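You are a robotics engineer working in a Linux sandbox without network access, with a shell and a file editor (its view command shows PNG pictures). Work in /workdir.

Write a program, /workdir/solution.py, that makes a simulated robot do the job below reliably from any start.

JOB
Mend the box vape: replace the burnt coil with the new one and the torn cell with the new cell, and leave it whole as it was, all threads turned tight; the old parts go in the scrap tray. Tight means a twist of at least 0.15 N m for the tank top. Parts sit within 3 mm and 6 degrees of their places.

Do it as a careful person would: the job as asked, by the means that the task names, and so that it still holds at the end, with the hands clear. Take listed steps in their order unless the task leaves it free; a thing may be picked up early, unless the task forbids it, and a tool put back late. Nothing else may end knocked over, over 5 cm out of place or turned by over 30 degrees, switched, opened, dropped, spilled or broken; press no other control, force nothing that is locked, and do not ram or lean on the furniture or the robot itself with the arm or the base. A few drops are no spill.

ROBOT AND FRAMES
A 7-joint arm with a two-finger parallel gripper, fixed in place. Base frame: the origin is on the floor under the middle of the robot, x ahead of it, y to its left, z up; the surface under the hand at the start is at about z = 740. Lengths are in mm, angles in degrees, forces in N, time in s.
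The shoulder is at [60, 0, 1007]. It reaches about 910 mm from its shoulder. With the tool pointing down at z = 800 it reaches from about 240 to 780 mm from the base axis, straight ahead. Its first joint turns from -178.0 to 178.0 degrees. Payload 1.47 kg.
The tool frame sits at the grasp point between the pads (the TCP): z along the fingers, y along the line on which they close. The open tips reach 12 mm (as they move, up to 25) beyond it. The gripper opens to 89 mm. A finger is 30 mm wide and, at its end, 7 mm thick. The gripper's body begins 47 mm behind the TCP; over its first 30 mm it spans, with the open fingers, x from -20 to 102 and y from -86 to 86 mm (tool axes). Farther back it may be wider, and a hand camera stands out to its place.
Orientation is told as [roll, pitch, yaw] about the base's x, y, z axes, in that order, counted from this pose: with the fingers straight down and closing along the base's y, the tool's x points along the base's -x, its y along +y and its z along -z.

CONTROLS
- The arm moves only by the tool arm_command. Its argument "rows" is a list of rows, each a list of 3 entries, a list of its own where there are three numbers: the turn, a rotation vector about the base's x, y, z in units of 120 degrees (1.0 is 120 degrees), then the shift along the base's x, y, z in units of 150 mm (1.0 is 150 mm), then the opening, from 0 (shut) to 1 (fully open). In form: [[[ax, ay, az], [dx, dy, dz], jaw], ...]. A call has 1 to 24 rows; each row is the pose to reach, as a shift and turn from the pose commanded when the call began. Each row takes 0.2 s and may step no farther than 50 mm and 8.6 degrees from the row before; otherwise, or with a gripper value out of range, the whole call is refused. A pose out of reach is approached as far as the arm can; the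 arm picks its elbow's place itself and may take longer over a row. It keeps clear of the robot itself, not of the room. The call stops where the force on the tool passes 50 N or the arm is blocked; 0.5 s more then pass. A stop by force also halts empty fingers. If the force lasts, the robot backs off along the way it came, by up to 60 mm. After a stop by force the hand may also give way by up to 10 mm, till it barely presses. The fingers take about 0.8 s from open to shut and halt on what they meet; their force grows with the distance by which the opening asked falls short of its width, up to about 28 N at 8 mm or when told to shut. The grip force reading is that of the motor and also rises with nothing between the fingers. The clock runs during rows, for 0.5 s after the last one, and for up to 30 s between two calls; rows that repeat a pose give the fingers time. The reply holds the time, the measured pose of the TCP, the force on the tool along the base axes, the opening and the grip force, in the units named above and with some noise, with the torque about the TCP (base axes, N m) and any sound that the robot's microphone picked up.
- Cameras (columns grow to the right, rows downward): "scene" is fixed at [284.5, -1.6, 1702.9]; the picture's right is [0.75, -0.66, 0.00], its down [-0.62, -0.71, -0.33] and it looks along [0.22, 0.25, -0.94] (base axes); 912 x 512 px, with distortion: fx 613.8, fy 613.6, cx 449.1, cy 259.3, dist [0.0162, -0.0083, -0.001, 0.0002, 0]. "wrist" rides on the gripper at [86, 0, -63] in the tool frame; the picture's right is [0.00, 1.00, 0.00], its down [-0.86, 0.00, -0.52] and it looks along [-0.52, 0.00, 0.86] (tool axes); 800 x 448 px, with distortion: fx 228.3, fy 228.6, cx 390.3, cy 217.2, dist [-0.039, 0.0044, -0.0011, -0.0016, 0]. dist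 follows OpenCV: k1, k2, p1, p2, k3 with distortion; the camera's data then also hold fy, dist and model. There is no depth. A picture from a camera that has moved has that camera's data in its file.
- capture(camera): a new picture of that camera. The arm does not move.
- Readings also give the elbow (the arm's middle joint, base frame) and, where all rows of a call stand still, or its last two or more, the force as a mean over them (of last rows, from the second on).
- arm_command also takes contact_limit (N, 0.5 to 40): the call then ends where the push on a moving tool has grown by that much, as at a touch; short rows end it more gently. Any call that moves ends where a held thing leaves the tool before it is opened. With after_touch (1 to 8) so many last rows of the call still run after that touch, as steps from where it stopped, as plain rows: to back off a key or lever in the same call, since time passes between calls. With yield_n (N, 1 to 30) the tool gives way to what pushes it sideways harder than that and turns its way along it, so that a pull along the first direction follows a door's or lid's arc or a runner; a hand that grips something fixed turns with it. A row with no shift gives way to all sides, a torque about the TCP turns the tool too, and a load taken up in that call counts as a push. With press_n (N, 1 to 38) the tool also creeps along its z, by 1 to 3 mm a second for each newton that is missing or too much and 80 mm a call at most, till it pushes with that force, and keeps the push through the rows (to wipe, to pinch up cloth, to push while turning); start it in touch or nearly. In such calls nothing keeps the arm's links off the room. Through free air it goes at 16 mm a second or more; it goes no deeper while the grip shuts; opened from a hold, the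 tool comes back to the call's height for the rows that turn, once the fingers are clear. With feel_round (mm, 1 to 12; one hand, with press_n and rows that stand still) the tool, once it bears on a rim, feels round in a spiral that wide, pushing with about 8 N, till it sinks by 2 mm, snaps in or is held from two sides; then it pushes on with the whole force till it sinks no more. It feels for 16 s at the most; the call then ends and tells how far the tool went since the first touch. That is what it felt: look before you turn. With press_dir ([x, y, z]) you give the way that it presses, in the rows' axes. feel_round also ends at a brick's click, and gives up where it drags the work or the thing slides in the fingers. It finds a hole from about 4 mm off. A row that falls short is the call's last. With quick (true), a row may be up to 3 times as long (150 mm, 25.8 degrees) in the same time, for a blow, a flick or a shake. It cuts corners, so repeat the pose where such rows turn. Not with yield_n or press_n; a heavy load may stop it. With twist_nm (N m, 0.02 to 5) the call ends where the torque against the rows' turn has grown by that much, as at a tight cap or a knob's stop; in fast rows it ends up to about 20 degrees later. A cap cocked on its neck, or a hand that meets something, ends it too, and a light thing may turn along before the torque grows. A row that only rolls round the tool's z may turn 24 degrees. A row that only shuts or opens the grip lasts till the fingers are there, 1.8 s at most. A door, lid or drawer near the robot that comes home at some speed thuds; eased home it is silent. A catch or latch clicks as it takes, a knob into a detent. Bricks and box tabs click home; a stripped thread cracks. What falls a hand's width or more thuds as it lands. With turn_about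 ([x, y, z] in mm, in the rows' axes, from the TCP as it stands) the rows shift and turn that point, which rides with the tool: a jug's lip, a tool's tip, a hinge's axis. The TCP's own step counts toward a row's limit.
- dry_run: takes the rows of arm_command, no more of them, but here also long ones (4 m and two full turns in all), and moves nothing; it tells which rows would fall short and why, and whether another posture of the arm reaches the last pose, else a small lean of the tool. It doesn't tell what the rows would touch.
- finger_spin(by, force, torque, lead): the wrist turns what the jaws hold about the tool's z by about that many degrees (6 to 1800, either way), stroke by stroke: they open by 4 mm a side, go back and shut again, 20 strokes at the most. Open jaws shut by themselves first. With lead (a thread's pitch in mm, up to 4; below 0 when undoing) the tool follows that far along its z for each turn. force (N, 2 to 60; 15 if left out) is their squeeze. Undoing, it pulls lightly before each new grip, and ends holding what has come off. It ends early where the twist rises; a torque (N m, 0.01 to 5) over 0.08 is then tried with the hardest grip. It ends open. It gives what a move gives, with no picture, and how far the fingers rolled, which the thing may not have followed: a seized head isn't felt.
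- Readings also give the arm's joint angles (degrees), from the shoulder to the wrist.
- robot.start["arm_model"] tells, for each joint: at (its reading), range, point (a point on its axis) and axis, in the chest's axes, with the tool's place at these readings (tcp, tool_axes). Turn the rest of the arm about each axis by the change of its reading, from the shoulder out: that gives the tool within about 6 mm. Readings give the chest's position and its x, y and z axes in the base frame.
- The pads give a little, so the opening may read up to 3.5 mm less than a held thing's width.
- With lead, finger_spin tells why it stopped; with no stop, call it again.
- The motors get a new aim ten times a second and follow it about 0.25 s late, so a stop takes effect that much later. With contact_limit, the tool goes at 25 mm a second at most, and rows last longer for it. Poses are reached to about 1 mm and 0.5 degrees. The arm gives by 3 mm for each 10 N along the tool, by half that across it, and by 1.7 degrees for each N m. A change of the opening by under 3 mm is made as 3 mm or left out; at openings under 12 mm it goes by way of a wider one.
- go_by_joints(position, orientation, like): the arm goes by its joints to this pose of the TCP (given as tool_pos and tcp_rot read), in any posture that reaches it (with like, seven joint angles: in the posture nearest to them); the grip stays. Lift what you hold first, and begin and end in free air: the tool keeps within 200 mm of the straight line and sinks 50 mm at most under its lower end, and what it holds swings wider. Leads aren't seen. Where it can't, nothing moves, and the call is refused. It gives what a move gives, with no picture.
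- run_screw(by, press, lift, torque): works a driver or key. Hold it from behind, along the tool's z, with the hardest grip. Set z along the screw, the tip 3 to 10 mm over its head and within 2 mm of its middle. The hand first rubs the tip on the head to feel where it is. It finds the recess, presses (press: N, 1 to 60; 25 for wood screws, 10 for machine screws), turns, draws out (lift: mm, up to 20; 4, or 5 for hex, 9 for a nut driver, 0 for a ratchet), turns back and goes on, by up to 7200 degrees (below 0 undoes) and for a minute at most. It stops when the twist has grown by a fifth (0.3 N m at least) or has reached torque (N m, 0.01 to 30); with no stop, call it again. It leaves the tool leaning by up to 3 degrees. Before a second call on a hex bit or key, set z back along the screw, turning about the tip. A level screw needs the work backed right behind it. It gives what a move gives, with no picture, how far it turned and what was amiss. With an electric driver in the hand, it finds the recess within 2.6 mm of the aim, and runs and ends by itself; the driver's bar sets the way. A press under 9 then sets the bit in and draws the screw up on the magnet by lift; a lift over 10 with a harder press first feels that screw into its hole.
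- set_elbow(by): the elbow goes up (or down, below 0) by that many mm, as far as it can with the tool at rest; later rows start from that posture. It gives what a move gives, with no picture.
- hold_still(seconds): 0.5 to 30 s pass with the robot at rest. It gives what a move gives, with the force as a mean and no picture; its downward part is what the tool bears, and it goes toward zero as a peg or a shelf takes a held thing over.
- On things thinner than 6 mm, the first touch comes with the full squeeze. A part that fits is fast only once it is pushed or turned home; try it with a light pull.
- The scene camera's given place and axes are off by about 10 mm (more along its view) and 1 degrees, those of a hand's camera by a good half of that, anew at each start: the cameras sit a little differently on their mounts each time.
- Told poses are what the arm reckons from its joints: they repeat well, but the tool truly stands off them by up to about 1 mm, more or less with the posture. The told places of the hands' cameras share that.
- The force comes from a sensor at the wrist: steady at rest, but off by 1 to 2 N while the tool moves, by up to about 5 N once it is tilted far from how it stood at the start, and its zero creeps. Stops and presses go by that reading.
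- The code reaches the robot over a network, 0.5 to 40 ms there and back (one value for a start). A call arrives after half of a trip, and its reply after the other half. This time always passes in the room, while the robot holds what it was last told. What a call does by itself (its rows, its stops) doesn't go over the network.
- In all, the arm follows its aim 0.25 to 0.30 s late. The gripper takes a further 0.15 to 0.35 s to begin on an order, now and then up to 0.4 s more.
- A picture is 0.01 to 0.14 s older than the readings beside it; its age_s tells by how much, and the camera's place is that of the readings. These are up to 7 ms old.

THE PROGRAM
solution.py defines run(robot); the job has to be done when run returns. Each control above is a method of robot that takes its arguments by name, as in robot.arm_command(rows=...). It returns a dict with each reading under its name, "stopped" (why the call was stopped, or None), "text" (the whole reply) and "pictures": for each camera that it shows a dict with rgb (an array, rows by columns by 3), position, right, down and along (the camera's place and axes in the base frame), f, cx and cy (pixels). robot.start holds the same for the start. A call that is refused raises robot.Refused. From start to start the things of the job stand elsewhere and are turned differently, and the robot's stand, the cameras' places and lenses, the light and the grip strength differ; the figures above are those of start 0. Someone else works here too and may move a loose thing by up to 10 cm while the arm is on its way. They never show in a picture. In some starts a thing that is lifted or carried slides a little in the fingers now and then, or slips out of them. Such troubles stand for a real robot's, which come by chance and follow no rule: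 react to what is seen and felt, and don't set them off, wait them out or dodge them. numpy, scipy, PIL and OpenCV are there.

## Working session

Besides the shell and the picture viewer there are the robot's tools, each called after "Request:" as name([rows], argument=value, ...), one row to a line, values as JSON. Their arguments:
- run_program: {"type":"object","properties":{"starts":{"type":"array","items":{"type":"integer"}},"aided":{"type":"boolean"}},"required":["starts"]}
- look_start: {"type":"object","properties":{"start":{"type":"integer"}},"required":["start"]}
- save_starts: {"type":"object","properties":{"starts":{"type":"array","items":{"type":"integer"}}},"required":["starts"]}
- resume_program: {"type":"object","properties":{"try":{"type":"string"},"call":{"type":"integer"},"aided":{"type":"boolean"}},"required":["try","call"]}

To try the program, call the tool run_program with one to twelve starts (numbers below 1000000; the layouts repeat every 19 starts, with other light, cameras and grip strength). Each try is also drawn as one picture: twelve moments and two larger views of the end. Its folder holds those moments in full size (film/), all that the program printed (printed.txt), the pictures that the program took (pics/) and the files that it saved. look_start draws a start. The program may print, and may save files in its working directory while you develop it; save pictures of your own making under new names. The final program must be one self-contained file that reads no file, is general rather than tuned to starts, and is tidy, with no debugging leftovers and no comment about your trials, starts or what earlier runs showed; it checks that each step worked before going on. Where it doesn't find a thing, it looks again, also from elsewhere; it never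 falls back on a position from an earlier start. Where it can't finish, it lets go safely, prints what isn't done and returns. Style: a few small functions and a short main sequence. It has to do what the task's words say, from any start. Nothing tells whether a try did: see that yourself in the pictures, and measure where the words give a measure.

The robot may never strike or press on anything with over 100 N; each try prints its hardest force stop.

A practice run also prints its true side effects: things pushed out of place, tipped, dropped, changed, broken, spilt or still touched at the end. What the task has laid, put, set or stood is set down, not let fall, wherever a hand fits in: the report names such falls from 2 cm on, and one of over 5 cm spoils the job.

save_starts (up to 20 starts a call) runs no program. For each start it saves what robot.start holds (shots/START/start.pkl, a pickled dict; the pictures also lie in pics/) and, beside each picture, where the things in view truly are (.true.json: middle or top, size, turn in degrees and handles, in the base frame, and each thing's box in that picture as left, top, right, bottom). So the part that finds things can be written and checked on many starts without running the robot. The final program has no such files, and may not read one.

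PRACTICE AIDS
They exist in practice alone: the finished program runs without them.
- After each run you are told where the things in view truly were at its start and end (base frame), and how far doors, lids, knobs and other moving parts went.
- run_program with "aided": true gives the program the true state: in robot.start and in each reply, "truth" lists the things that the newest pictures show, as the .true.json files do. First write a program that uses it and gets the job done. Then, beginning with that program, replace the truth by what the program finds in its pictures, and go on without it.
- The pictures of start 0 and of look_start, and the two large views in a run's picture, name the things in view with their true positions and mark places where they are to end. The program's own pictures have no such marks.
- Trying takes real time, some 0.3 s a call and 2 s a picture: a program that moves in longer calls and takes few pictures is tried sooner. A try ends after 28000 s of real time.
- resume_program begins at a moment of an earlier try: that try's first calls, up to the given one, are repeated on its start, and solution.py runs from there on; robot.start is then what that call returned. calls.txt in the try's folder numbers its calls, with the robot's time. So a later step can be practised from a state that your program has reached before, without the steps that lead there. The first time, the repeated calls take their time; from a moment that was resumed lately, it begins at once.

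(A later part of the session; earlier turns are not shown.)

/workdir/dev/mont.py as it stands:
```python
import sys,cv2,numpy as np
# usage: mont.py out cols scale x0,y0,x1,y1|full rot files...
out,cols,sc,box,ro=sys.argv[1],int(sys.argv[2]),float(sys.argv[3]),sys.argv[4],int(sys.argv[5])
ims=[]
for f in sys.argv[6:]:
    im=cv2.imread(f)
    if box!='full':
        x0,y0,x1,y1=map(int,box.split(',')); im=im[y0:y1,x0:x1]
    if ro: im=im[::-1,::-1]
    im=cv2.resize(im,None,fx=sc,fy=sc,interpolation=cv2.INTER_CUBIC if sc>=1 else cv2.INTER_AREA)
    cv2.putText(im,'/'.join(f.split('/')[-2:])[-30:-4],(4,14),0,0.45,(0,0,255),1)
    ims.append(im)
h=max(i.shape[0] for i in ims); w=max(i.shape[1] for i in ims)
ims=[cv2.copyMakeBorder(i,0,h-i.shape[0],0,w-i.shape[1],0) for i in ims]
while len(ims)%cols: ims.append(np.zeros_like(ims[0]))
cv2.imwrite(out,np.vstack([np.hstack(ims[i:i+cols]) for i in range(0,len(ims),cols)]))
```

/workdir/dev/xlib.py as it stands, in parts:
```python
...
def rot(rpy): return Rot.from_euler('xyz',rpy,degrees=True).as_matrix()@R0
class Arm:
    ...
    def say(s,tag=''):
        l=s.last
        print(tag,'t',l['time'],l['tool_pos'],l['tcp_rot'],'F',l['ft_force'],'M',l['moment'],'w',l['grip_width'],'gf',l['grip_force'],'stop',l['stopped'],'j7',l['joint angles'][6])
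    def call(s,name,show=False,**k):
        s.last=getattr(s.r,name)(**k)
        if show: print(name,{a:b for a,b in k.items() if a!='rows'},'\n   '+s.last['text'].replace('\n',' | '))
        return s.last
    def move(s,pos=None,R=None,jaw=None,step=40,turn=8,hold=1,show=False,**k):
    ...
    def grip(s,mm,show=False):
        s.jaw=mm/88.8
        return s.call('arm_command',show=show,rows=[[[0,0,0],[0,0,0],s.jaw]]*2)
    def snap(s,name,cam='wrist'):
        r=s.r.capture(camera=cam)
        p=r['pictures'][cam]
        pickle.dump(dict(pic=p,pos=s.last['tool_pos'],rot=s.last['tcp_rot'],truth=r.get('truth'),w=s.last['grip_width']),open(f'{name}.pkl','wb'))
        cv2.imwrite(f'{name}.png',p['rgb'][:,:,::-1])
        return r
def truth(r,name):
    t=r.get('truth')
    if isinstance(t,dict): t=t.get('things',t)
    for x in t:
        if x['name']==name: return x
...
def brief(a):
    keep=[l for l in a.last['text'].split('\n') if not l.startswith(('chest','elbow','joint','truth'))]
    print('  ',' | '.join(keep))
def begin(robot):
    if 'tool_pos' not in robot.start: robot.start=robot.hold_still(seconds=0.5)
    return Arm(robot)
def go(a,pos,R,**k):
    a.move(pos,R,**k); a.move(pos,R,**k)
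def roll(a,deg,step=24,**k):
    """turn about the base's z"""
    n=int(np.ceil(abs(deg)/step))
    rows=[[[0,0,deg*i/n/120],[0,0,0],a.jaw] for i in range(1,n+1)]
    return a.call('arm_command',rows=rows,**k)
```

View /workdir/pics/t2.png

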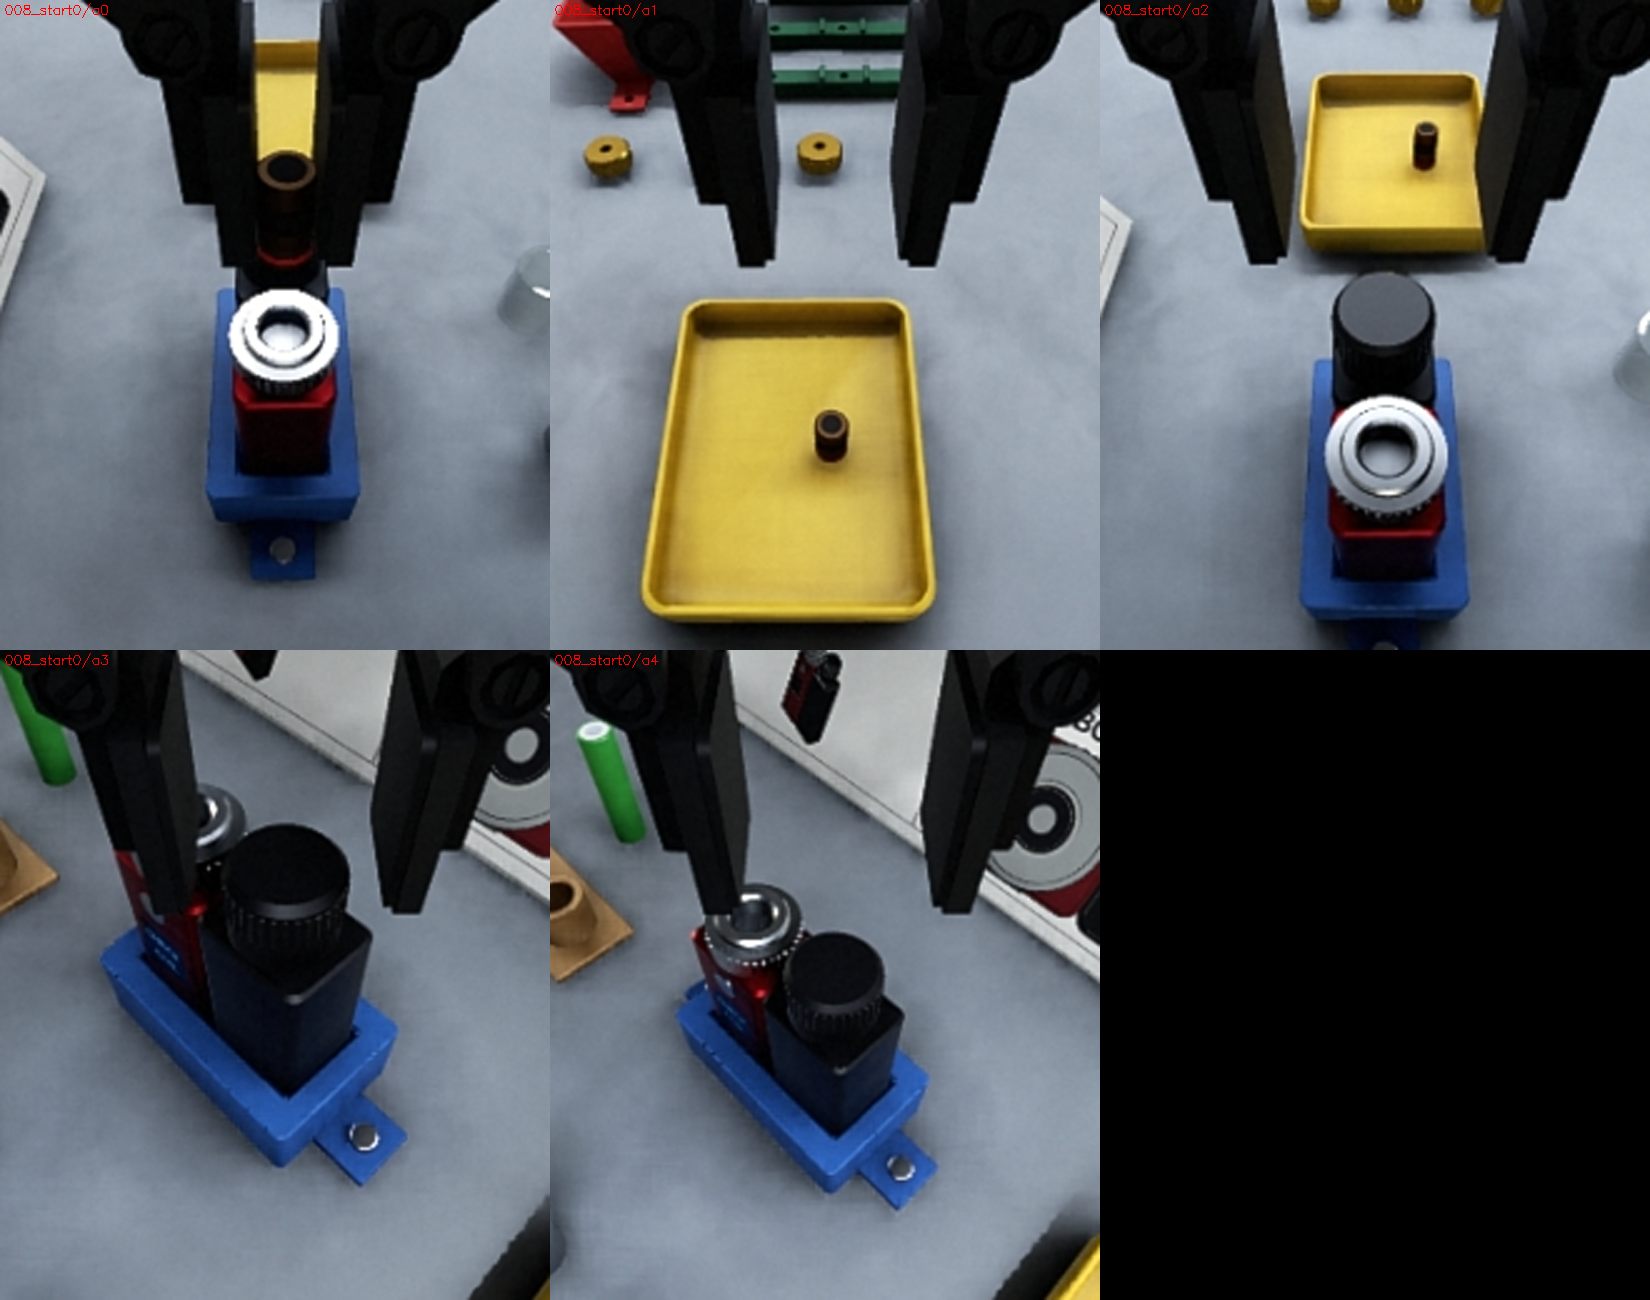

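```bash
cd /workdir/dev; grep -n "276.4\|278.0" ../runs/008_start0/calls.txt; cat > e6.py <<'E'
def st(a,tag):
    t=truth(a.last,'cell cap'); v=truth(a.last,'box vape'); l=a.last
    print(tag,l['time'],l['tool_pos'],l['tcp_rot'],'F',l['ft_force'],'M',l['moment'],l['grip_width'],'cap',t['centre'],t['yaw'],t['foot_top_z'],'vape',v['yaw'],l['stopped'])
def run(robot):
    a=begin(robot); a.jaw=0
    st(a,'0')
    for step,deg in ((2,20),(4,20),(8,24),(8,48),(16,48),(24,48)):
        roll(a,deg,step); st(a,f'step {step} deg {deg}')
    for tw in (0.05,0.1,0.2,0.4):
        roll(a,24,4,twist_nm=tw); st(a,f'twist {tw}')
    a.call('finger_spin',by=-90,lead=-1.0,force=25); st(a,'spin'); brief(a)
    a.call('finger_spin',by=-90,lead=-1.0,force=50); st(a,'spin'); brief(a)
E
cat xlib.py e6.py > ../solution.py
```

```text
106:106 276.4 s arm_command
107:107 278.0 s arm_command
```

Request:
resume_program(try="runs/008_start0", call=106, aided=true)

```text
start 0: the program ran to its end; ended at 332 s after 12 calls; force stops 0; side effects: none; picture: runs/009_start0/film.png
truly, at the start (base frame, mm): new coil middle [487.0, 297.0, 752.0], turned 45.0 degrees; tank glass middle [570.0, 193.0, 845.0], turned -90.0 degrees; new cell middle [602.0, 354.0, 772.0], turned 128.0 degrees; tank top middle [570.0, 193.0, 853.0], turned -90.0 degrees; drip tip middle [570.0, 193.0, 878.0], turned -90.0 degrees; cell cap middle [570.0, 157.0, 831.0], turned -90.0 degrees; scrap top [560.0, -15.0, 744.0], turned -90.0 degrees; box vape middle [570.0, 175.0, 790.0], turned -90.0 degrees; spares holder middle [540.0, 345.0, 753.0], turned -90.0 degrees
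truly, at the end (base frame, mm): new coil middle [487.0, 297.0, 752.0], turned 45.0 degrees; tank glass middle [450.0, 121.0, 755.0], turned -87.0 degrees; new cell middle [602.0, 354.0, 772.0], turned 128.0 degrees; tank top middle [450.0, 189.0, 760.0], turned 115.0 degrees; drip tip middle [450.0, 189.0, 785.0], turned 115.0 degrees; cell cap middle [570.0, 158.0, 831.0], turned 111.0 degrees; burnt coil middle [545.0, -15.0, 756.0], turned -85.0 degrees; scrap top [560.0, -15.0, 744.0], turned -90.0 degrees; box vape middle [570.0, 176.0, 790.0], turned -90.0 degrees; scrap tray middle [560.0, -15.0, 750.0], turned -90.0 degrees; spares holder middle [540.0, 345.0, 753.0], turned -90.0 degrees; vape leaflet middle [805.0, 236.0, 873.0], turned -92.0 degrees; thumb nut middle [550.0, -190.0, 747.0], turned -90.0 degrees; thumb nut middle [610.0, -190.0, 747.0], turned -90.0 degrees; thumb nut middle [490.0, -190.0, 747.0], turned -90.0 degrees; thumb nut middle [670.0, -190.0, 747.0], turned -90.0 degrees
0.0, 157.0, 831.0] -56.0 [820.0, 841.0] vape -89.0 None
step 8 deg 24 281.7 [570.2, 157.2, 859.3] [-0.3, 0.2, 110.1] F [0.1, -0.2, 0.2] M [0.08, -0.03, -0.04] 27.5 cap [570.0, 157.0, 831.0] -47.0 [820.0, 841.0] vape -89.0 None
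step 8 deg 48 283.4 [569.8, 157.1, 859.2] [-0.2, 0.2, 158.3] F [-0.4, -0.6, 0.3] M [0.03, -0.02, -0.03] 27.3 cap [570.0, 157.0, 831.0] -30.0 [820.0, 841.0] vape -89.0 None
step 16 deg 48 284.6 [569.9, 156.6, 859.2] [0.0, 0.3, -154.1] F [-0.5, -0.8, 0.2] M [0.05, -0.02, -0.03] 27.5 cap [570.0, 157.0, 831.0] -19.0 [820.0, 841.0] vape -89.0 None
step 24 deg 48 285.5 [569.9, 156.6, 859.5] [0.1, 0.1, -106.0] F [0.0, -0.4, 0.2] M [-0.05, -0.11, -0.05] 27.3 cap [570.0, 157.0, 831.0] -9.0 [820.0, 841.0] vape -89.0 None
twist 0.05 286.4 [569.8, 156.6, 859.2] [-0.1, 0.1, -105.1] F [-0.7, -1.0, 0.2] M [0.06, 0.01, 0.02] 27.3 cap [570.0, 157.0, 831.0] -9.0 [820.0, 841.0] vape -91.0 stopped in row 2: the torque grew by the amount asked; the commanded pose is now the measured one
twist 0.1 287.4 [570.0, 156.5, 859.2] [-0.1, 0.1, -102.3] F [-1.2, -0.3, 0.3] M [0.0, -0.07, 0.02] 27.5 cap [570.0, 157.0, 831.0] -7.0 [820.0, 841.0] vape -91.0 stopped in row 3: the torque grew by the amount asked; the commanded pose is now the measured one
twist 0.2 288.4 [570.0, 156.4, 859.2] [-0.1, 0.0, -98.8] F [-1.3, -0.7, 0.1] M [0.04, -0.04, 0.03] 27.5 cap [570.0, 157.0, 831.0] -5.0 [820.0, 841.0] vape -91.0 stopped in row 3: the torque grew by the amount asked; the commanded pose is now the measured one
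twist 0.4 290.6 [570.4, 156.2, 859.2] [0.1, 0.1, -74.8] F [0.9, -1.5, 0.3] M [0.01, -0.08, -0.04] 27.5 cap [570.0, 158.0, 831.0] 13.0 [820.0, 841.0] vape -89.0 None
spin 305.6 [570.8, 156.3, 859.0] [0.3, 0.1, 14.3] F [-0.2, -0.3, 0.3] M [0.04, -0.04, -0.01] 41.3 cap [570.0, 157.0, 831.0] 54.0 [820.0, 841.0] vape -89.0 None
   time: 305.6 | tool_pos: [570.8, 156.3, 859.0] | tcp_rot: [0.3, 0.1, 14.3] | ft_force: [-0.2, -0.3, 0.3] | mean force: [-0.19, -0.17, 0.11] | moment: [0.04, -0.04, -0.01] | grip_width: 41.3 | grip_force: 0.0 | fingers rolled: -90.0 | strokes: 3
spin 331.5 [571.1, 156.7, 859.2] [0.4, 0.4, -6.1] F [-0.6, -0.3, 0.1] M [0.04, -0.1, -0.01] 41.6 cap [570.0, 158.0, 831.0] 111.0 [820.0, 841.0] vape -90.0 None
   time: 331.5 | tool_pos: [571.1, 156.7, 859.2] | tcp_rot: [0.4, 0.4, -6.1] | ft_force: [-0.6, -0.3, 0.1] | mean force: [-0.32, -0.18, 0.12] | moment: [0.04, -0.1, -0.01] | grip_width: 41.6 | grip_force: 0.1 | fingers rolled: -90.0 | strokes: 3
```

```bash
cd /workdir; R=runs/009_start0; cat $R/printed.txt | cut -c1-300 | head -90
```

```text
0 276.4 [570.3, 156.7, 859.7] [0.1, 0.0, 45.9] F [-0.1, -0.5, 0.4] M [0.06, -0.04, 0.0] 27.5 cap [570.0, 157.0, 831.0] -89.0 [820.0, 841.0] vape -89.0 None
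step 2 deg 20 279.0 [570.5, 156.8, 859.6] [0.0, 0.0, 66.1] F [0.0, -0.3, 0.6] M [0.01, -0.02, -0.04] 27.5 cap [570.0, 157.0, 831.0] -70.0 [820.0, 841.0] vape -89.0 None
step 4 deg 20 280.5 [570.3, 156.7, 859.3] [-0.3, 0.2, 86.1] F [0.0, -0.4, 0.3] M [0.01, -0.04, -0.03] 27.3 cap [570.0, 157.0, 831.0] -56.0 [820.0, 841.0] vape -89.0 None
step 8 deg 24 281.7 [570.2, 157.2, 859.3] [-0.3, 0.2, 110.1] F [0.1, -0.2, 0.2] M [0.08, -0.03, -0.04] 27.5 cap [570.0, 157.0, 831.0] -47.0 [820.0, 841.0] vape -89.0 None
step 8 deg 48 283.4 [569.8, 157.1, 859.2] [-0.2, 0.2, 158.3] F [-0.4, -0.6, 0.3] M [0.03, -0.02, -0.03] 27.3 cap [570.0, 157.0, 831.0] -30.0 [820.0, 841.0] vape -89.0 None
step 16 deg 48 284.6 [569.9, 156.6, 859.2] [0.0, 0.3, -154.1] F [-0.5, -0.8, 0.2] M [0.05, -0.02, -0.03] 27.5 cap [570.0, 157.0, 831.0] -19.0 [820.0, 841.0] vape -89.0 None
step 24 deg 48 285.5 [569.9, 156.6, 859.5] [0.1, 0.1, -106.0] F [0.0, -0.4, 0.2] M [-0.05, -0.11, -0.05] 27.3 cap [570.0, 157.0, 831.0] -9.0 [820.0, 841.0] vape -89.0 None
twist 0.05 286.4 [569.8, 156.6, 859.2] [-0.1, 0.1, -105.1] F [-0.7, -1.0, 0.2] M [0.06, 0.01, 0.02] 27.3 cap [570.0, 157.0, 831.0] -9.0 [820.0, 841.0] vape -91.0 stopped in row 2: the torque grew by the amount asked; the commanded pose is now the measured one
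twist 0.1 287.4 [570.0, 156.5, 859.2] [-0.1, 0.1, -102.3] F [-1.2, -0.3, 0.3] M [0.0, -0.07, 0.02] 27.5 cap [570.0, 157.0, 831.0] -7.0 [820.0, 841.0] vape -91.0 stopped in row 3: the torque grew by the amount asked; the commanded pose is now the measured one
twist 0.2 288.4 [570.0, 156.4, 859.2] [-0.1, 0.0, -98.8] F [-1.3, -0.7, 0.1] M [0.04, -0.04, 0.03] 27.5 cap [570.0, 157.0, 831.0] -5.0 [820.0, 841.0] vape -91.0 stopped in row 3: the torque grew by the amount asked; the commanded pose is now the measured one
twist 0.4 290.6 [570.4, 156.2, 859.2] [0.1, 0.1, -74.8] F [0.9, -1.5, 0.3] M [0.01, -0.08, -0.04] 27.5 cap [570.0, 158.0, 831.0] 13.0 [820.0, 841.0] vape -89.0 None
spin 305.6 [570.8, 156.3, 859.0] [0.3, 0.1, 14.3] F [-0.2, -0.3, 0.3] M [0.04, -0.04, -0.01] 41.3 cap [570.0, 157.0, 831.0] 54.0 [820.0, 841.0] vape -89.0 None
   time: 305.6 | tool_pos: [570.8, 156.3, 859.0] | tcp_rot: [0.3, 0.1, 14.3] | ft_force: [-0.2, -0.3, 0.3] | mean force: [-0.19, -0.17, 0.11] | moment: [0.04, -0.04, -0.01] | grip_width: 41.3 | grip_force: 0.0 | fingers rolled: -90.0 | strokes: 3
spin 331.5 [571.1, 156.7, 859.2] [0.4, 0.4, -6.1] F [-0.6, -0.3, 0.1] M [0.04, -0.1, -0.01] 41.6 cap [570.0, 158.0, 831.0] 111.0 [820.0, 841.0] vape -90.0 None
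   time: 331.5 | tool_pos: [571.1, 156.7, 859.2] | tcp_rot: [0.4, 0.4, -6.1] | ft_force: [-0.6, -0.3, 0.1] | mean force: [-0.32, -0.18, 0.12] | moment: [0.04, -0.1, -0.01] | grip_width: 41.6 | grip_force: 0.1 | fingers rolled: -90.0 | strokes: 3
```

```bash
cd /workdir/dev; cat > e7.py <<'E'
def st(a,tag,n='cell cap'):
    t=truth(a.last,n); v=truth(a.last,'box vape'); l=a.last
    print(tag,l['time'],l['tool_pos'],l['tcp_rot'],'F',l['ft_force'],'M',l['moment'],l['grip_width'],'cap',t['centre'],t['yaw'],t['foot_top_z'],'vape',v['yaw'],(l['stopped'] or '')[:20])
def run(robot):
    a=begin(robot); a.jaw=0
    a.grip(40)
    roll(a,45); go(a,[570,157,851],rot([0,0,90])); a.grip(0); st(a,'deep')
    roll(a,24,8); st(a,'24 step 8')
    a.grip(36); roll(a,-48); a.grip(0); st(a,'deep')
    roll(a,48,16); st(a,'48 step 16')
    a.grip(36); roll(a,-48); a.grip(0); st(a,'deep')
    for tw in (0.2,0.3,0.4,0.5):
        roll(a,12,4,twist_nm=tw); st(a,f'twist {tw}')
    a.grip(40); a.move([570,157,859],rot([0,0,90])); roll(a,-40)
    for i in range(5):
        go(a,[570,157,859],rot([0,0,50])); a.grip(0); st(a,'grip')
        for k in range(4):
            roll(a,72,3); st(a,'72 step 3')
        a.grip(38); roll(a,-288)
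E
cat xlib.py e7.py > ../solution.py
```

```text
(no output)
```

Request:
resume_program(try="runs/008_start0", call=106, aided=true)

```text
start 0: the program ran to its end; ended at 446 s after 65 calls; force stops 0; side effects: none; picture: runs/010_start0/film.png
truly, at the start (base frame, mm): new coil middle [487.0, 297.0, 752.0], turned 45.0 degrees; tank glass middle [570.0, 193.0, 845.0], turned -90.0 degrees; new cell middle [602.0, 354.0, 772.0], turned 128.0 degrees; tank top middle [570.0, 193.0, 853.0], turned -90.0 degrees; drip tip middle [570.0, 193.0, 878.0], turned -90.0 degrees; cell cap middle [570.0, 157.0, 831.0], turned -90.0 degrees; scrap top [560.0, -15.0, 744.0], turned -90.0 degrees; box vape middle [570.0, 175.0, 790.0], turned -90.0 degrees; spares holder middle [540.0, 345.0, 753.0], turned -90.0 degrees
truly, at the end (base frame, mm): new coil middle [487.0, 297.0, 752.0], turned 45.0 degrees; tank glass middle [450.0, 121.0, 755.0], turned -87.0 degrees; new cell middle [602.0, 354.0, 772.0], turned 128.0 degrees; tank top middle [450.0, 189.0, 760.0], turned 115.0 degrees; drip tip middle [450.0, 189.0, 785.0], turned 115.0 degrees; cell cap middle [570.0, 157.0, 831.0], turned -75.0 degrees; burnt coil middle [545.0, -15.0, 756.0], turned -85.0 degrees; scrap top [560.0, -15.0, 744.0], turned -90.0 degrees; box vape middle [570.0, 175.0, 790.0], turned -89.0 degrees; scrap tray middle [560.0, -15.0, 750.0], turned -90.0 degrees; spares holder middle [540.0, 345.0, 753.0], turned -90.0 degrees; vape leaflet middle [805.0, 236.0, 873.0], turned -92.0 degrees; thumb nut middle [550.0, -190.0, 747.0], turned -90.0 degrees; thumb nut middle [610.0, -190.0, 747.0], turned -90.0 degrees; thumb nut middle [490.0, -190.0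, 747.0], turned -90.0 degrees; thumb nut middle [670.0, -190.0, 747.0], turned -90.0 degrees
0, -0.03, -0.04] 27.3 cap [570.0, 157.0, 831.0] 14.0 [820.0, 841.0] vape -89.0 
grip 361.8 [569.9, 157.3, 859.1] [-0.1, -0.3, 50.0] F [-0.2, -0.4, 0.3] M [0.01, -0.07, -0.02] 27.3 cap [570.0, 157.0, 831.0] 13.0 [820.0, 841.0] vape -90.0 
72 step 3 367.2 [570.1, 157.5, 859.3] [-0.2, 0.0, 121.7] F [-0.4, -0.2, 0.5] M [0.0, -0.06, -0.05] 27.5 cap [570.0, 157.0, 831.0] 66.0 [820.0, 841.0] vape -89.0 
72 step 3 372.6 [569.9, 157.1, 859.3] [0.1, 0.0, -166.0] F [0.2, -0.5, 0.4] M [0.0, -0.01, -0.03] 27.3 cap [570.0, 157.0, 831.0] 118.0 [820.0, 841.0] vape -89.0 
72 step 3 378.0 [570.0, 157.3, 859.5] [0.2, -0.2, -94.3] F [0.3, -0.4, 0.1] M [0.0, -0.05, -0.04] 27.5 cap [570.0, 157.0, 831.0] 171.0 [820.0, 841.0] vape -89.0 
72 step 3 383.4 [569.5, 157.5, 859.1] [0.0, -0.4, -22.0] F [-0.3, 0.0, 0.4] M [0.04, -0.05, -0.04] 27.5 cap [570.0, 157.0, 831.0] -136.0 [820.0, 841.0] vape -89.0 
grip 390.9 [569.5, 156.1, 859.5] [0.0, -0.3, 50.0] F [-0.5, -1.0, 0.9] M [0.09, -0.08, -0.02] 27.3 cap [570.0, 157.0, 831.0] -136.0 [820.0, 841.0] vape -89.0 
72 step 3 396.3 [569.8, 156.7, 859.1] [-0.2, -0.1, 122.2] F [0.3, 0.0, 0.6] M [0.04, -0.05, -0.05] 27.5 cap [570.0, 157.0, 831.0] -84.0 [820.0, 842.0] vape -89.0 
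72 step 3 401.6 [569.6, 156.6, 858.9] [0.0, 0.1, -166.1] F [-0.4, -0.3, 0.3] M [0.01, -0.08, -0.04] 27.5 cap [570.0, 157.0, 831.0] -33.0 [820.0, 841.0] vape -89.0 
72 step 3 407.0 [569.7, 156.8, 859.1] [0.1, -0.1, -94.1] F [0.1, -0.8, 0.2] M [0.0, -0.12, -0.04] 27.5 cap [570.0, 157.0, 831.0] 20.0 [820.0, 841.0] vape -89.0 
72 step 3 412.3 [569.8, 156.8, 859.0] [0.0, -0.2, -21.8] F [0.3, 0.0, 0.3] M [0.05, -0.04, -0.04] 27.5 cap [570.0, 157.0, 831.0] 72.0 [820.0, 841.0] vape -89.0 
grip 419.9 [570.8, 157.0, 858.3] [0.0, 0.2, 50.5] F [0.0, 0.0, 0.4] M [0.01, 0.0, -0.01] 27.5 cap [570.0, 157.0, 831.0] 72.0 [820.0, 841.0] vape -89.0 
72 step 3 425.2 [570.8, 156.8, 858.4] [0.2, 0.0, 122.3] F [-0.4, 0.0, 0.9] M [0.02, -0.03, -0.05] 27.5 cap [570.0, 157.0, 831.0] 126.0 [820.0, 841.0] vape -89.0 
72 step 3 430.6 [570.9, 156.9, 858.4] [0.1, 0.1, -165.9] F [-0.1, -0.4, 0.3] M [0.04, -0.03, -0.05] 27.3 cap [570.0, 157.0, 831.0] 178.0 [820.0, 841.0] vape -89.0 
72 step 3 435.9 [570.7, 156.8, 858.4] [0.2, 0.0, -93.5] F [-0.4, -0.3, 0.1] M [0.04, -0.04, -0.04] 27.5 cap [570.0, 157.0, 831.0] -128.0 [820.0, 841.0] vape -89.0 
72 step 3 441.3 [570.6, 156.6, 858.4] [0.1, 0.1, -21.8] F [-0.7, 0.1, 0.5] M [0.03, -0.07, -0.05] 27.3 cap [570.0, 157.0, 831.0] -75.0 [820.0, 841.0] vape -89.0
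```

```bash
cd /workdir; R=runs/010_start0; cat $R/printed.txt | cut -c1-300 | head -90
```

```text
deep 282.0 [570.1, 157.3, 851.6] [-0.2, 0.0, 89.8] F [-0.4, 0.2, -0.1] M [-0.02, -0.07, 0.0] 27.5 cap [570.0, 157.0, 831.0] -90.0 [820.0, 841.0] vape -90.0 
24 step 8 283.1 [570.5, 156.8, 851.6] [-0.1, 0.1, 113.9] F [-0.4, -0.3, -0.2] M [-0.02, -0.1, -0.04] 26.7 cap [570.0, 157.0, 831.0] -80.0 [820.0, 841.0] vape -89.0 
deep 286.6 [570.4, 156.8, 851.5] [0.0, 0.0, 66.0] F [-0.6, -0.2, 0.4] M [0.03, -0.07, 0.0] 27.5 cap [570.0, 157.0, 831.0] -80.0 [820.0, 841.0] vape -89.0 
48 step 16 288.0 [570.3, 157.1, 851.5] [0.0, 0.1, 114.1] F [0.0, -0.6, 0.0] M [0.0, -0.07, -0.03] 27.5 cap [570.0, 157.0, 831.0] -69.0 [820.0, 841.0] vape -89.0 
deep 291.4 [570.1, 156.8, 851.9] [0.1, 0.0, 65.7] F [-0.2, -0.3, 0.6] M [0.0, -0.06, -0.02] 27.3 cap [570.0, 157.0, 831.0] -70.0 [820.0, 841.0] vape -89.0 
twist 0.2 292.3 [570.0, 157.1, 851.8] [0.2, 0.0, 67.5] F [-0.2, 0.0, 0.7] M [0.03, -0.04, 0.0] 27.3 cap [570.0, 157.0, 831.0] -69.0 [820.0, 841.0] vape -91.0 stopped in row 2: th
twist 0.3 293.4 [570.1, 156.6, 851.8] [0.2, 0.0, 71.1] F [-1.3, -0.1, 0.4] M [0.03, -0.02, 0.02] 27.3 cap [570.0, 157.0, 831.0] -66.0 [820.0, 841.0] vape -91.0 stopped in row 3: th
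twist 0.4 294.9 [570.5, 155.8, 851.7] [0.1, 0.1, 83.1] F [-0.7, 0.1, 0.3] M [-0.01, -0.09, -0.02] 27.3 cap [570.0, 157.0, 831.0] -56.0 [820.0, 841.0] vape -89.0 
twist 0.5 296.5 [570.6, 155.8, 851.7] [0.1, 0.2, 95.0] F [0.1, 0.2, 0.1] M [-0.04, -0.01, -0.03] 27.3 cap [570.0, 157.0, 831.0] -46.0 [820.0, 841.0] vape -89.0 
grip 303.4 [569.8, 156.4, 859.0] [0.2, 0.0, 50.1] F [-0.2, -0.6, 0.2] M [0.08, -0.04, -0.01] 27.3 cap [570.0, 157.0, 831.0] -46.0 [820.0, 841.0] vape -89.0 
72 step 3 308.7 [570.3, 157.3, 859.0] [-0.1, 0.3, 122.2] F [0.5, -0.4, 0.6] M [0.01, -0.02, -0.03] 27.5 cap [570.0, 157.0, 831.0] 7.0 [820.0, 841.0] vape -89.0 
72 step 3 314.1 [570.0, 157.0, 858.9] [0.0, 0.2, -166.2] F [-0.5, -0.6, 0.5] M [0.05, -0.05, -0.04] 27.5 cap [570.0, 157.0, 831.0] 58.0 [820.0, 841.0] vape -89.0 
72 step 3 319.4 [570.3, 157.0, 859.1] [0.2, 0.1, -94.2] F [0.0, -0.6, 0.3] M [-0.01, -0.08, -0.04] 27.5 cap [570.0, 157.0, 831.0] 112.0 [820.0, 841.0] vape -89.0 
72 step 3 324.8 [570.5, 157.0, 858.9] [0.2, 0.0, -22.0] F [-0.3, -0.1, 0.5] M [-0.01, -0.08, -0.04] 27.3 cap [570.0, 157.0, 831.0] 164.0 [820.0, 841.0] vape -89.0 
grip 332.8 [569.9, 156.8, 859.0] [-0.3, 0.4, 50.1] F [0.4, -1.0, 0.8] M [-0.02, -0.11, -0.03] 27.5 cap [570.0, 157.0, 831.0] 164.0 [820.0, 841.0] vape -89.0 
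72 step 3 338.1 [569.9, 156.9, 859.1] [-0.5, 0.3, 121.9] F [0.5, 0.7, 0.5] M [0.01, -0.17, -0.05] 27.5 cap [570.0, 157.0, 831.0] -143.0 [820.0, 841.0] vape -89.0 
72 step 3 343.5 [569.5, 156.8, 858.9] [-0.2, 0.6, -166.0] F [-0.2, 0.0, 0.1] M [-0.06, -0.05, -0.05] 27.3 cap [570.0, 157.0, 831.0] -92.0 [820.0, 841.0] vape -89.0 
72 step 3 348.8 [570.0, 156.8, 859.1] [0.0, 0.2, -94.0] F [0.7, -1.3, 0.5] M [-0.03, -0.11, -0.05] 27.5 cap [570.0, 158.0, 831.0] -38.0 [820.0, 841.0] vape -89.0 
72 step 3 354.2 [570.1, 157.0, 858.8] [0.0, 0.3, -22.2] F [0.3, 0.0, 0.5] M [0.0, -0.03, -0.04] 27.3 cap [570.0, 157.0, 831.0] 14.0 [820.0, 841.0] vape -89.0 
grip 361.8 [569.9, 157.3, 859.1] [-0.1, -0.3, 50.0] F [-0.2, -0.4, 0.3] M [0.01, -0.07, -0.02] 27.3 cap [570.0, 157.0, 831.0] 13.0 [820.0, 841.0] vape -90.0 
72 step 3 367.2 [570.1, 157.5, 859.3] [-0.2, 0.0, 121.7] F [-0.4, -0.2, 0.5] M [0.0, -0.06, -0.05] 27.5 cap [570.0, 157.0, 831.0] 66.0 [820.0, 841.0] vape -89.0 
72 step 3 372.6 [569.9, 157.1, 859.3] [0.1, 0.0, -166.0] F [0.2, -0.5, 0.4] M [0.0, -0.01, -0.03] 27.3 cap [570.0, 157.0, 831.0] 118.0 [820.0, 841.0] vape -89.0 
72 step 3 378.0 [570.0, 157.3, 859.5] [0.2, -0.2, -94.3] F [0.3, -0.4, 0.1] M [0.0, -0.05, -0.04] 27.5 cap [570.0, 157.0, 831.0] 171.0 [820.0, 841.0] vape -89.0 
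72 step 3 383.4 [569.5, 157.5, 859.1] [0.0, -0.4, -22.0] F [-0.3, 0.0, 0.4] M [0.04, -0.05, -0.04] 27.5 cap [570.0, 157.0, 831.0] -136.0 [820.0, 841.0] vape -89.0 
grip 390.9 [569.5, 156.1, 859.5] [0.0, -0.3, 50.0] F [-0.5, -1.0, 0.9] M [0.09, -0.08, -0.02] 27.3 cap [570.0, 157.0, 831.0] -136.0 [820.0, 841.0] vape -89.0 
72 step 3 396.3 [569.8, 156.7, 859.1] [-0.2, -0.1, 122.2] F [0.3, 0.0, 0.6] M [0.04, -0.05, -0.05] 27.5 cap [570.0, 157.0, 831.0] -84.0 [820.0, 842.0] vape -89.0 
72 step 3 401.6 [569.6, 156.6, 858.9] [0.0, 0.1, -166.1] F [-0.4, -0.3, 0.3] M [0.01, -0.08, -0.04] 27.5 cap [570.0, 157.0, 831.0] -33.0 [820.0, 841.0] vape -89.0 
72 step 3 407.0 [569.7, 156.8, 859.1] [0.1, -0.1, -94.1] F [0.1, -0.8, 0.2] M [0.0, -0.12, -0.04] 27.5 cap [570.0, 157.0, 831.0] 20.0 [820.0, 841.0] vape -89.0 
72 step 3 412.3 [569.8, 156.8, 859.0] [0.0, -0.2, -21.8] F [0.3, 0.0, 0.3] M [0.05, -0.04, -0.04] 27.5 cap [570.0, 157.0, 831.0] 72.0 [820.0, 841.0] vape -89.0 
grip 419.9 [570.8, 157.0, 858.3] [0.0, 0.2, 50.5] F [0.0, 0.0, 0.4] M [0.01, 0.0, -0.01] 27.5 cap [570.0, 157.0, 831.0] 72.0 [820.0, 841.0] vape -89.0 
72 step 3 425.2 [570.8, 156.8, 858.4] [0.2, 0.0, 122.3] F [-0.4, 0.0, 0.9] M [0.02, -0.03, -0.05] 27.5 cap [570.0, 157.0, 831.0] 126.0 [820.0, 841.0] vape -89.0 
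72 step 3 430.6 [570.9, 156.9, 858.4] [0.1, 0.1, -165.9] F [-0.1, -0.4, 0.3] M [0.04, -0.03, -0.05] 27.3 cap [570.0, 157.0, 831.0] 178.0 [820.0, 841.0] vape -89.0 
72 step 3 435.9 [570.7, 156.8, 858.4] [0.2, 0.0, -93.5] F [-0.4, -0.3, 0.1] M [0.04, -0.04, -0.04] 27.5 cap [570.0, 157.0, 831.0] -128.0 [820.0, 841.0] vape -89.0 
72 step 3 441.3 [570.6, 156.6, 858.4] [0.1, 0.1, -21.8] F [-0.7, 0.1, 0.5] M [0.03, -0.07, -0.05] 27.3 cap [570.0, 157.0, 831.0] -75.0 [820.0, 841.0] vape -89.0 
```

```bash
cd /workdir/dev; cat > e8.py <<'E'
def st(a,tag,n='cell cap'):
    t=truth(a.last,n); v=truth(a.last,'box vape'); l=a.last
    print(tag,l['time'],l['tool_pos'],l['tcp_rot'],'F',l['ft_force'],'M',l['moment'],l['grip_width'],'cap',t['centre'],t['yaw'],t['foot_top_z'],'vape',v['yaw'],v['foot_top_z'],(l['stopped'] or '')[:20],[x for x in l['text'].split('\n') if 'sound' in x])
def run(robot):
    a=begin(robot); a.jaw=0
    p=a.pos
    for i in range(5):
        a.move(p+[0,0,3*i+3],step=1,contact_limit=15); st(a,'pull')
    a.snap('a0')
    a.move(p,step=1,contact_limit=10); st(a,'back')
    roll(a,20,2); st(a,'ccw')
    roll(a,-20,2); st(a,'cw')
    for k in range(3):
        roll(a,72,3,press_n=12); st(a,'press ccw')
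    a.grip(40); a.move([570,157,960],rot([0,0,-90]),jaw=1)
    a.move([600,200,1000],rot([0,-30,0]))
    a.move([770,210,960],rot([0,-30,0]),contact_limit=3); a.say(); a.snap('b0')
    a.move([770,100,960],rot([0,-30,0]),contact_limit=3); a.say(); a.snap('b1')
    a.move([770,290,960],rot([0,-30,0]),contact_limit=3); a.say(); a.snap('b2')
E
cat xlib.py e8.py > ../solution.py
```

```text
(no output)
```

Request:
resume_program(try="runs/008_start0", call=106, aided=true)

```text
start 0: the program ran to its end; ended at 337 s after 21 calls; force stops 0; side effects: none; picture: runs/011_start0/film.png
truly, at the start (base frame, mm): new coil middle [487.0, 297.0, 752.0], turned 45.0 degrees; tank glass middle [570.0, 193.0, 845.0], turned -90.0 degrees; new cell middle [602.0, 354.0, 772.0], turned 128.0 degrees; tank top middle [570.0, 193.0, 853.0], turned -90.0 degrees; drip tip middle [570.0, 193.0, 878.0], turned -90.0 degrees; cell cap middle [570.0, 157.0, 831.0], turned -90.0 degrees; scrap top [560.0, -15.0, 744.0], turned -90.0 degrees; box vape middle [570.0, 175.0, 790.0], turned -90.0 degrees; spares holder middle [540.0, 345.0, 753.0], turned -90.0 degrees
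truly, at the end (base frame, mm): new coil middle [487.0, 297.0, 752.0], turned 45.0 degrees; tank glass middle [450.0, 121.0, 755.0], turned -87.0 degrees; new cell middle [602.0, 354.0, 772.0], turned 128.0 degrees; tank top middle [450.0, 189.0, 760.0], turned 115.0 degrees; drip tip middle [450.0, 189.0, 785.0], turned 115.0 degrees; vape leaflet middle [805.0, 236.0, 873.0], turned -92.0 degrees; spares holder middle [540.0, 345.0, 753.0], turned -90.0 degrees; scrap tray middle [560.0, -15.0, 750.0], turned -90.0 degrees
pull 277.8 [569.8, 156.4, 862.2] [0.0, 0.0, 45.9] F [-0.3, -0.3, -1.9] M [0.01, -0.07, -0.02] 27.5 cap [570.0, 157.0, 833.0] -89.0 [823.0, 844.0] vape -90.0 [750.0, 836.0]  []
pull 279.3 [570.6, 157.4, 865.1] [0.1, 0.0, 45.9] F [-0.3, -0.3, -1.7] M [0.0, -0.02, -0.02] 27.5 cap [571.0, 157.0, 836.0] -89.0 [826.0, 847.0] vape -90.0 [753.0, 839.0]  []
pull 280.9 [570.1, 156.5, 870.2] [0.1, 0.0, 45.9] F [-0.2, -0.1, -2.3] M [0.03, -0.03, -0.02] 27.5 cap [570.0, 157.0, 841.0] -89.0 [831.0, 852.0] vape -90.0 [759.0, 844.0]  []
pull 282.0 [570.3, 156.6, 870.9] [0.1, 0.0, 45.9] F [-0.3, -0.3, -2.2] M [0.05, -0.05, -0.01] 27.5 cap [570.0, 157.0, 842.0] -89.0 [832.0, 853.0] vape -90.0 [759.0, 845.0]  []
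pull 283.6 [570.2, 156.6, 874.8] [0.1, 0.0, 45.9] F [-0.5, 0.5, -2.4] M [-0.07, -0.06, -0.02] 27.5 cap [570.0, 157.0, 846.0] -89.0 [836.0, 857.0] vape -90.0 [763.0, 848.0]  []
back 287.6 [570.4, 156.7, 859.8] [0.1, 0.0, 45.9] F [-0.1, -0.1, -2.0] M [0.03, -0.03, -0.01] 27.5 cap [570.0, 157.0, 831.0] -89.0 [820.0, 841.0] vape -90.0 [748.0, 833.0]  []
ccw 290.2 [570.5, 157.1, 860.0] [0.0, 0.1, 66.4] F [-0.1, 0.1, -2.7] M [0.0, -0.06, -0.04] 27.5 cap [570.0, 157.0, 831.0] -70.0 [821.0, 842.0] vape -89.0 [748.0, 834.0]  []
cw 292.7 [570.3, 157.2, 859.9] [-0.1, 0.2, 45.6] F [-1.0, 0.7, -2.3] M [0.1, 0.02, 0.02] 27.5 cap [570.0, 157.0, 831.0] -89.0 [821.0, 842.0] vape -91.0 [748.0, 834.0]  []
press ccw 298.1 [572.4, 157.6, 856.6] [-0.3, 0.1, 117.4] F [-3.8, -0.8, 10.5] M [0.01, 0.06, -0.04] 27.5 cap [573.0, 157.0, 831.0] -41.0 [820.0, 842.0] vape -90.0 [748.0, 834.0]  []
press ccw 303.4 [573.7, 157.1, 853.4] [-0.1, 0.6, -170.6] F [-1.4, -0.6, 9.5] M [0.04, -0.02, -0.03] 27.3 cap [570.0, 157.0, 831.0] 2.0 [820.0, 841.0] vape -89.0 [748.0, 833.0]  []
press ccw 308.9 [571.8, 159.4, 854.3] [0.6, 0.2, -98.2] F [-3.0, 1.6, 10.3] M [-0.03, 0.0, -0.03] 27.3 cap [571.0, 156.0, 832.0] 69.0 [821.0, 843.0] vape -90.0 [748.0, 833.0]  []
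 t 323.3 [770.0, 210.2, 960.3] [0.1, -29.8, -0.1] F [-0.8, -0.3, 0.3] M [0.03, -0.09, 0.01] w 88.8 gf 0.0 stop None j7 -132.8
 t 328.6 [769.6, 100.4, 960.3] [0.1, -30.0, 0.0] F [-0.4, 0.2, 0.3] M [-0.02, -0.03, -0.02] w 88.8 gf 0.1 stop None j7 -141.4
 t 337.0 [770.1, 289.5, 959.5] [-0.3, -30.3, 0.1] F [-0.8, 0.1, 0.1] M [-0.01, -0.11, -0.03] w 88.8 gf 0.0 stop None j7 -129.4
```

```bash
cd /workdir; R=runs/011_start0; cat $R/printed.txt | cut -c1-300 | head -90;  python3 dev/mont.py pics/t2.png 2 2.2 200,120,600,400 1 $R/a0.png $R/b?.png
```

```text
pull 277.8 [569.8, 156.4, 862.2] [0.0, 0.0, 45.9] F [-0.3, -0.3, -1.9] M [0.01, -0.07, -0.02] 27.5 cap [570.0, 157.0, 833.0] -89.0 [823.0, 844.0] vape -90.0 [750.0, 836.0]  []
pull 279.3 [570.6, 157.4, 865.1] [0.1, 0.0, 45.9] F [-0.3, -0.3, -1.7] M [0.0, -0.02, -0.02] 27.5 cap [571.0, 157.0, 836.0] -89.0 [826.0, 847.0] vape -90.0 [753.0, 839.0]  []
pull 280.9 [570.1, 156.5, 870.2] [0.1, 0.0, 45.9] F [-0.2, -0.1, -2.3] M [0.03, -0.03, -0.02] 27.5 cap [570.0, 157.0, 841.0] -89.0 [831.0, 852.0] vape -90.0 [759.0, 844.0]  []
pull 282.0 [570.3, 156.6, 870.9] [0.1, 0.0, 45.9] F [-0.3, -0.3, -2.2] M [0.05, -0.05, -0.01] 27.5 cap [570.0, 157.0, 842.0] -89.0 [832.0, 853.0] vape -90.0 [759.0, 845.0]  []
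pull 283.6 [570.2, 156.6, 874.8] [0.1, 0.0, 45.9] F [-0.5, 0.5, -2.4] M [-0.07, -0.06, -0.02] 27.5 cap [570.0, 157.0, 846.0] -89.0 [836.0, 857.0] vape -90.0 [763.0, 848.0]  []
back 287.6 [570.4, 156.7, 859.8] [0.1, 0.0, 45.9] F [-0.1, -0.1, -2.0] M [0.03, -0.03, -0.01] 27.5 cap [570.0, 157.0, 831.0] -89.0 [820.0, 841.0] vape -90.0 [748.0, 833.0]  []
ccw 290.2 [570.5, 157.1, 860.0] [0.0, 0.1, 66.4] F [-0.1, 0.1, -2.7] M [0.0, -0.06, -0.04] 27.5 cap [570.0, 157.0, 831.0] -70.0 [821.0, 842.0] vape -89.0 [748.0, 834.0]  []
cw 292.7 [570.3, 157.2, 859.9] [-0.1, 0.2, 45.6] F [-1.0, 0.7, -2.3] M [0.1, 0.02, 0.02] 27.5 cap [570.0, 157.0, 831.0] -89.0 [821.0, 842.0] vape -91.0 [748.0, 834.0]  []
press ccw 298.1 [572.4, 157.6, 856.6] [-0.3, 0.1, 117.4] F [-3.8, -0.8, 10.5] M [0.01, 0.06, -0.04] 27.5 cap [573.0, 157.0, 831.0] -41.0 [820.0, 842.0] vape -90.0 [748.0, 834.0]  []
press ccw 303.4 [573.7, 157.1, 853.4] [-0.1, 0.6, -170.6] F [-1.4, -0.6, 9.5] M [0.04, -0.02, -0.03] 27.3 cap [570.0, 157.0, 831.0] 2.0 [820.0, 841.0] vape -89.0 [748.0, 833.0]  []
press ccw 308.9 [571.8, 159.4, 854.3] [0.6, 0.2, -98.2] F [-3.0, 1.6, 10.3] M [-0.03, 0.0, -0.03] 27.3 cap [571.0, 156.0, 832.0] 69.0 [821.0, 843.0] vape -90.0 [748.0, 833.0]  []
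 t 323.3 [770.0, 210.2, 960.3] [0.1, -29.8, -0.1] F [-0.8, -0.3, 0.3] M [0.03, -0.09, 0.01] w 88.8 gf 0.0 stop None j7 -132.8
 t 328.6 [769.6, 100.4, 960.3] [0.1, -30.0, 0.0] F [-0.4, 0.2, 0.3] M [-0.02, -0.03, -0.02] w 88.8 gf 0.1 stop None j7 -141.4
 t 337.0 [770.1, 289.5, 959.5] [-0.3, -30.3, 0.1] F [-0.8, 0.1, 0.1] M [-0.01, -0.11, -0.03] w 88.8 gf 0.0 stop None j7 -129.4
```

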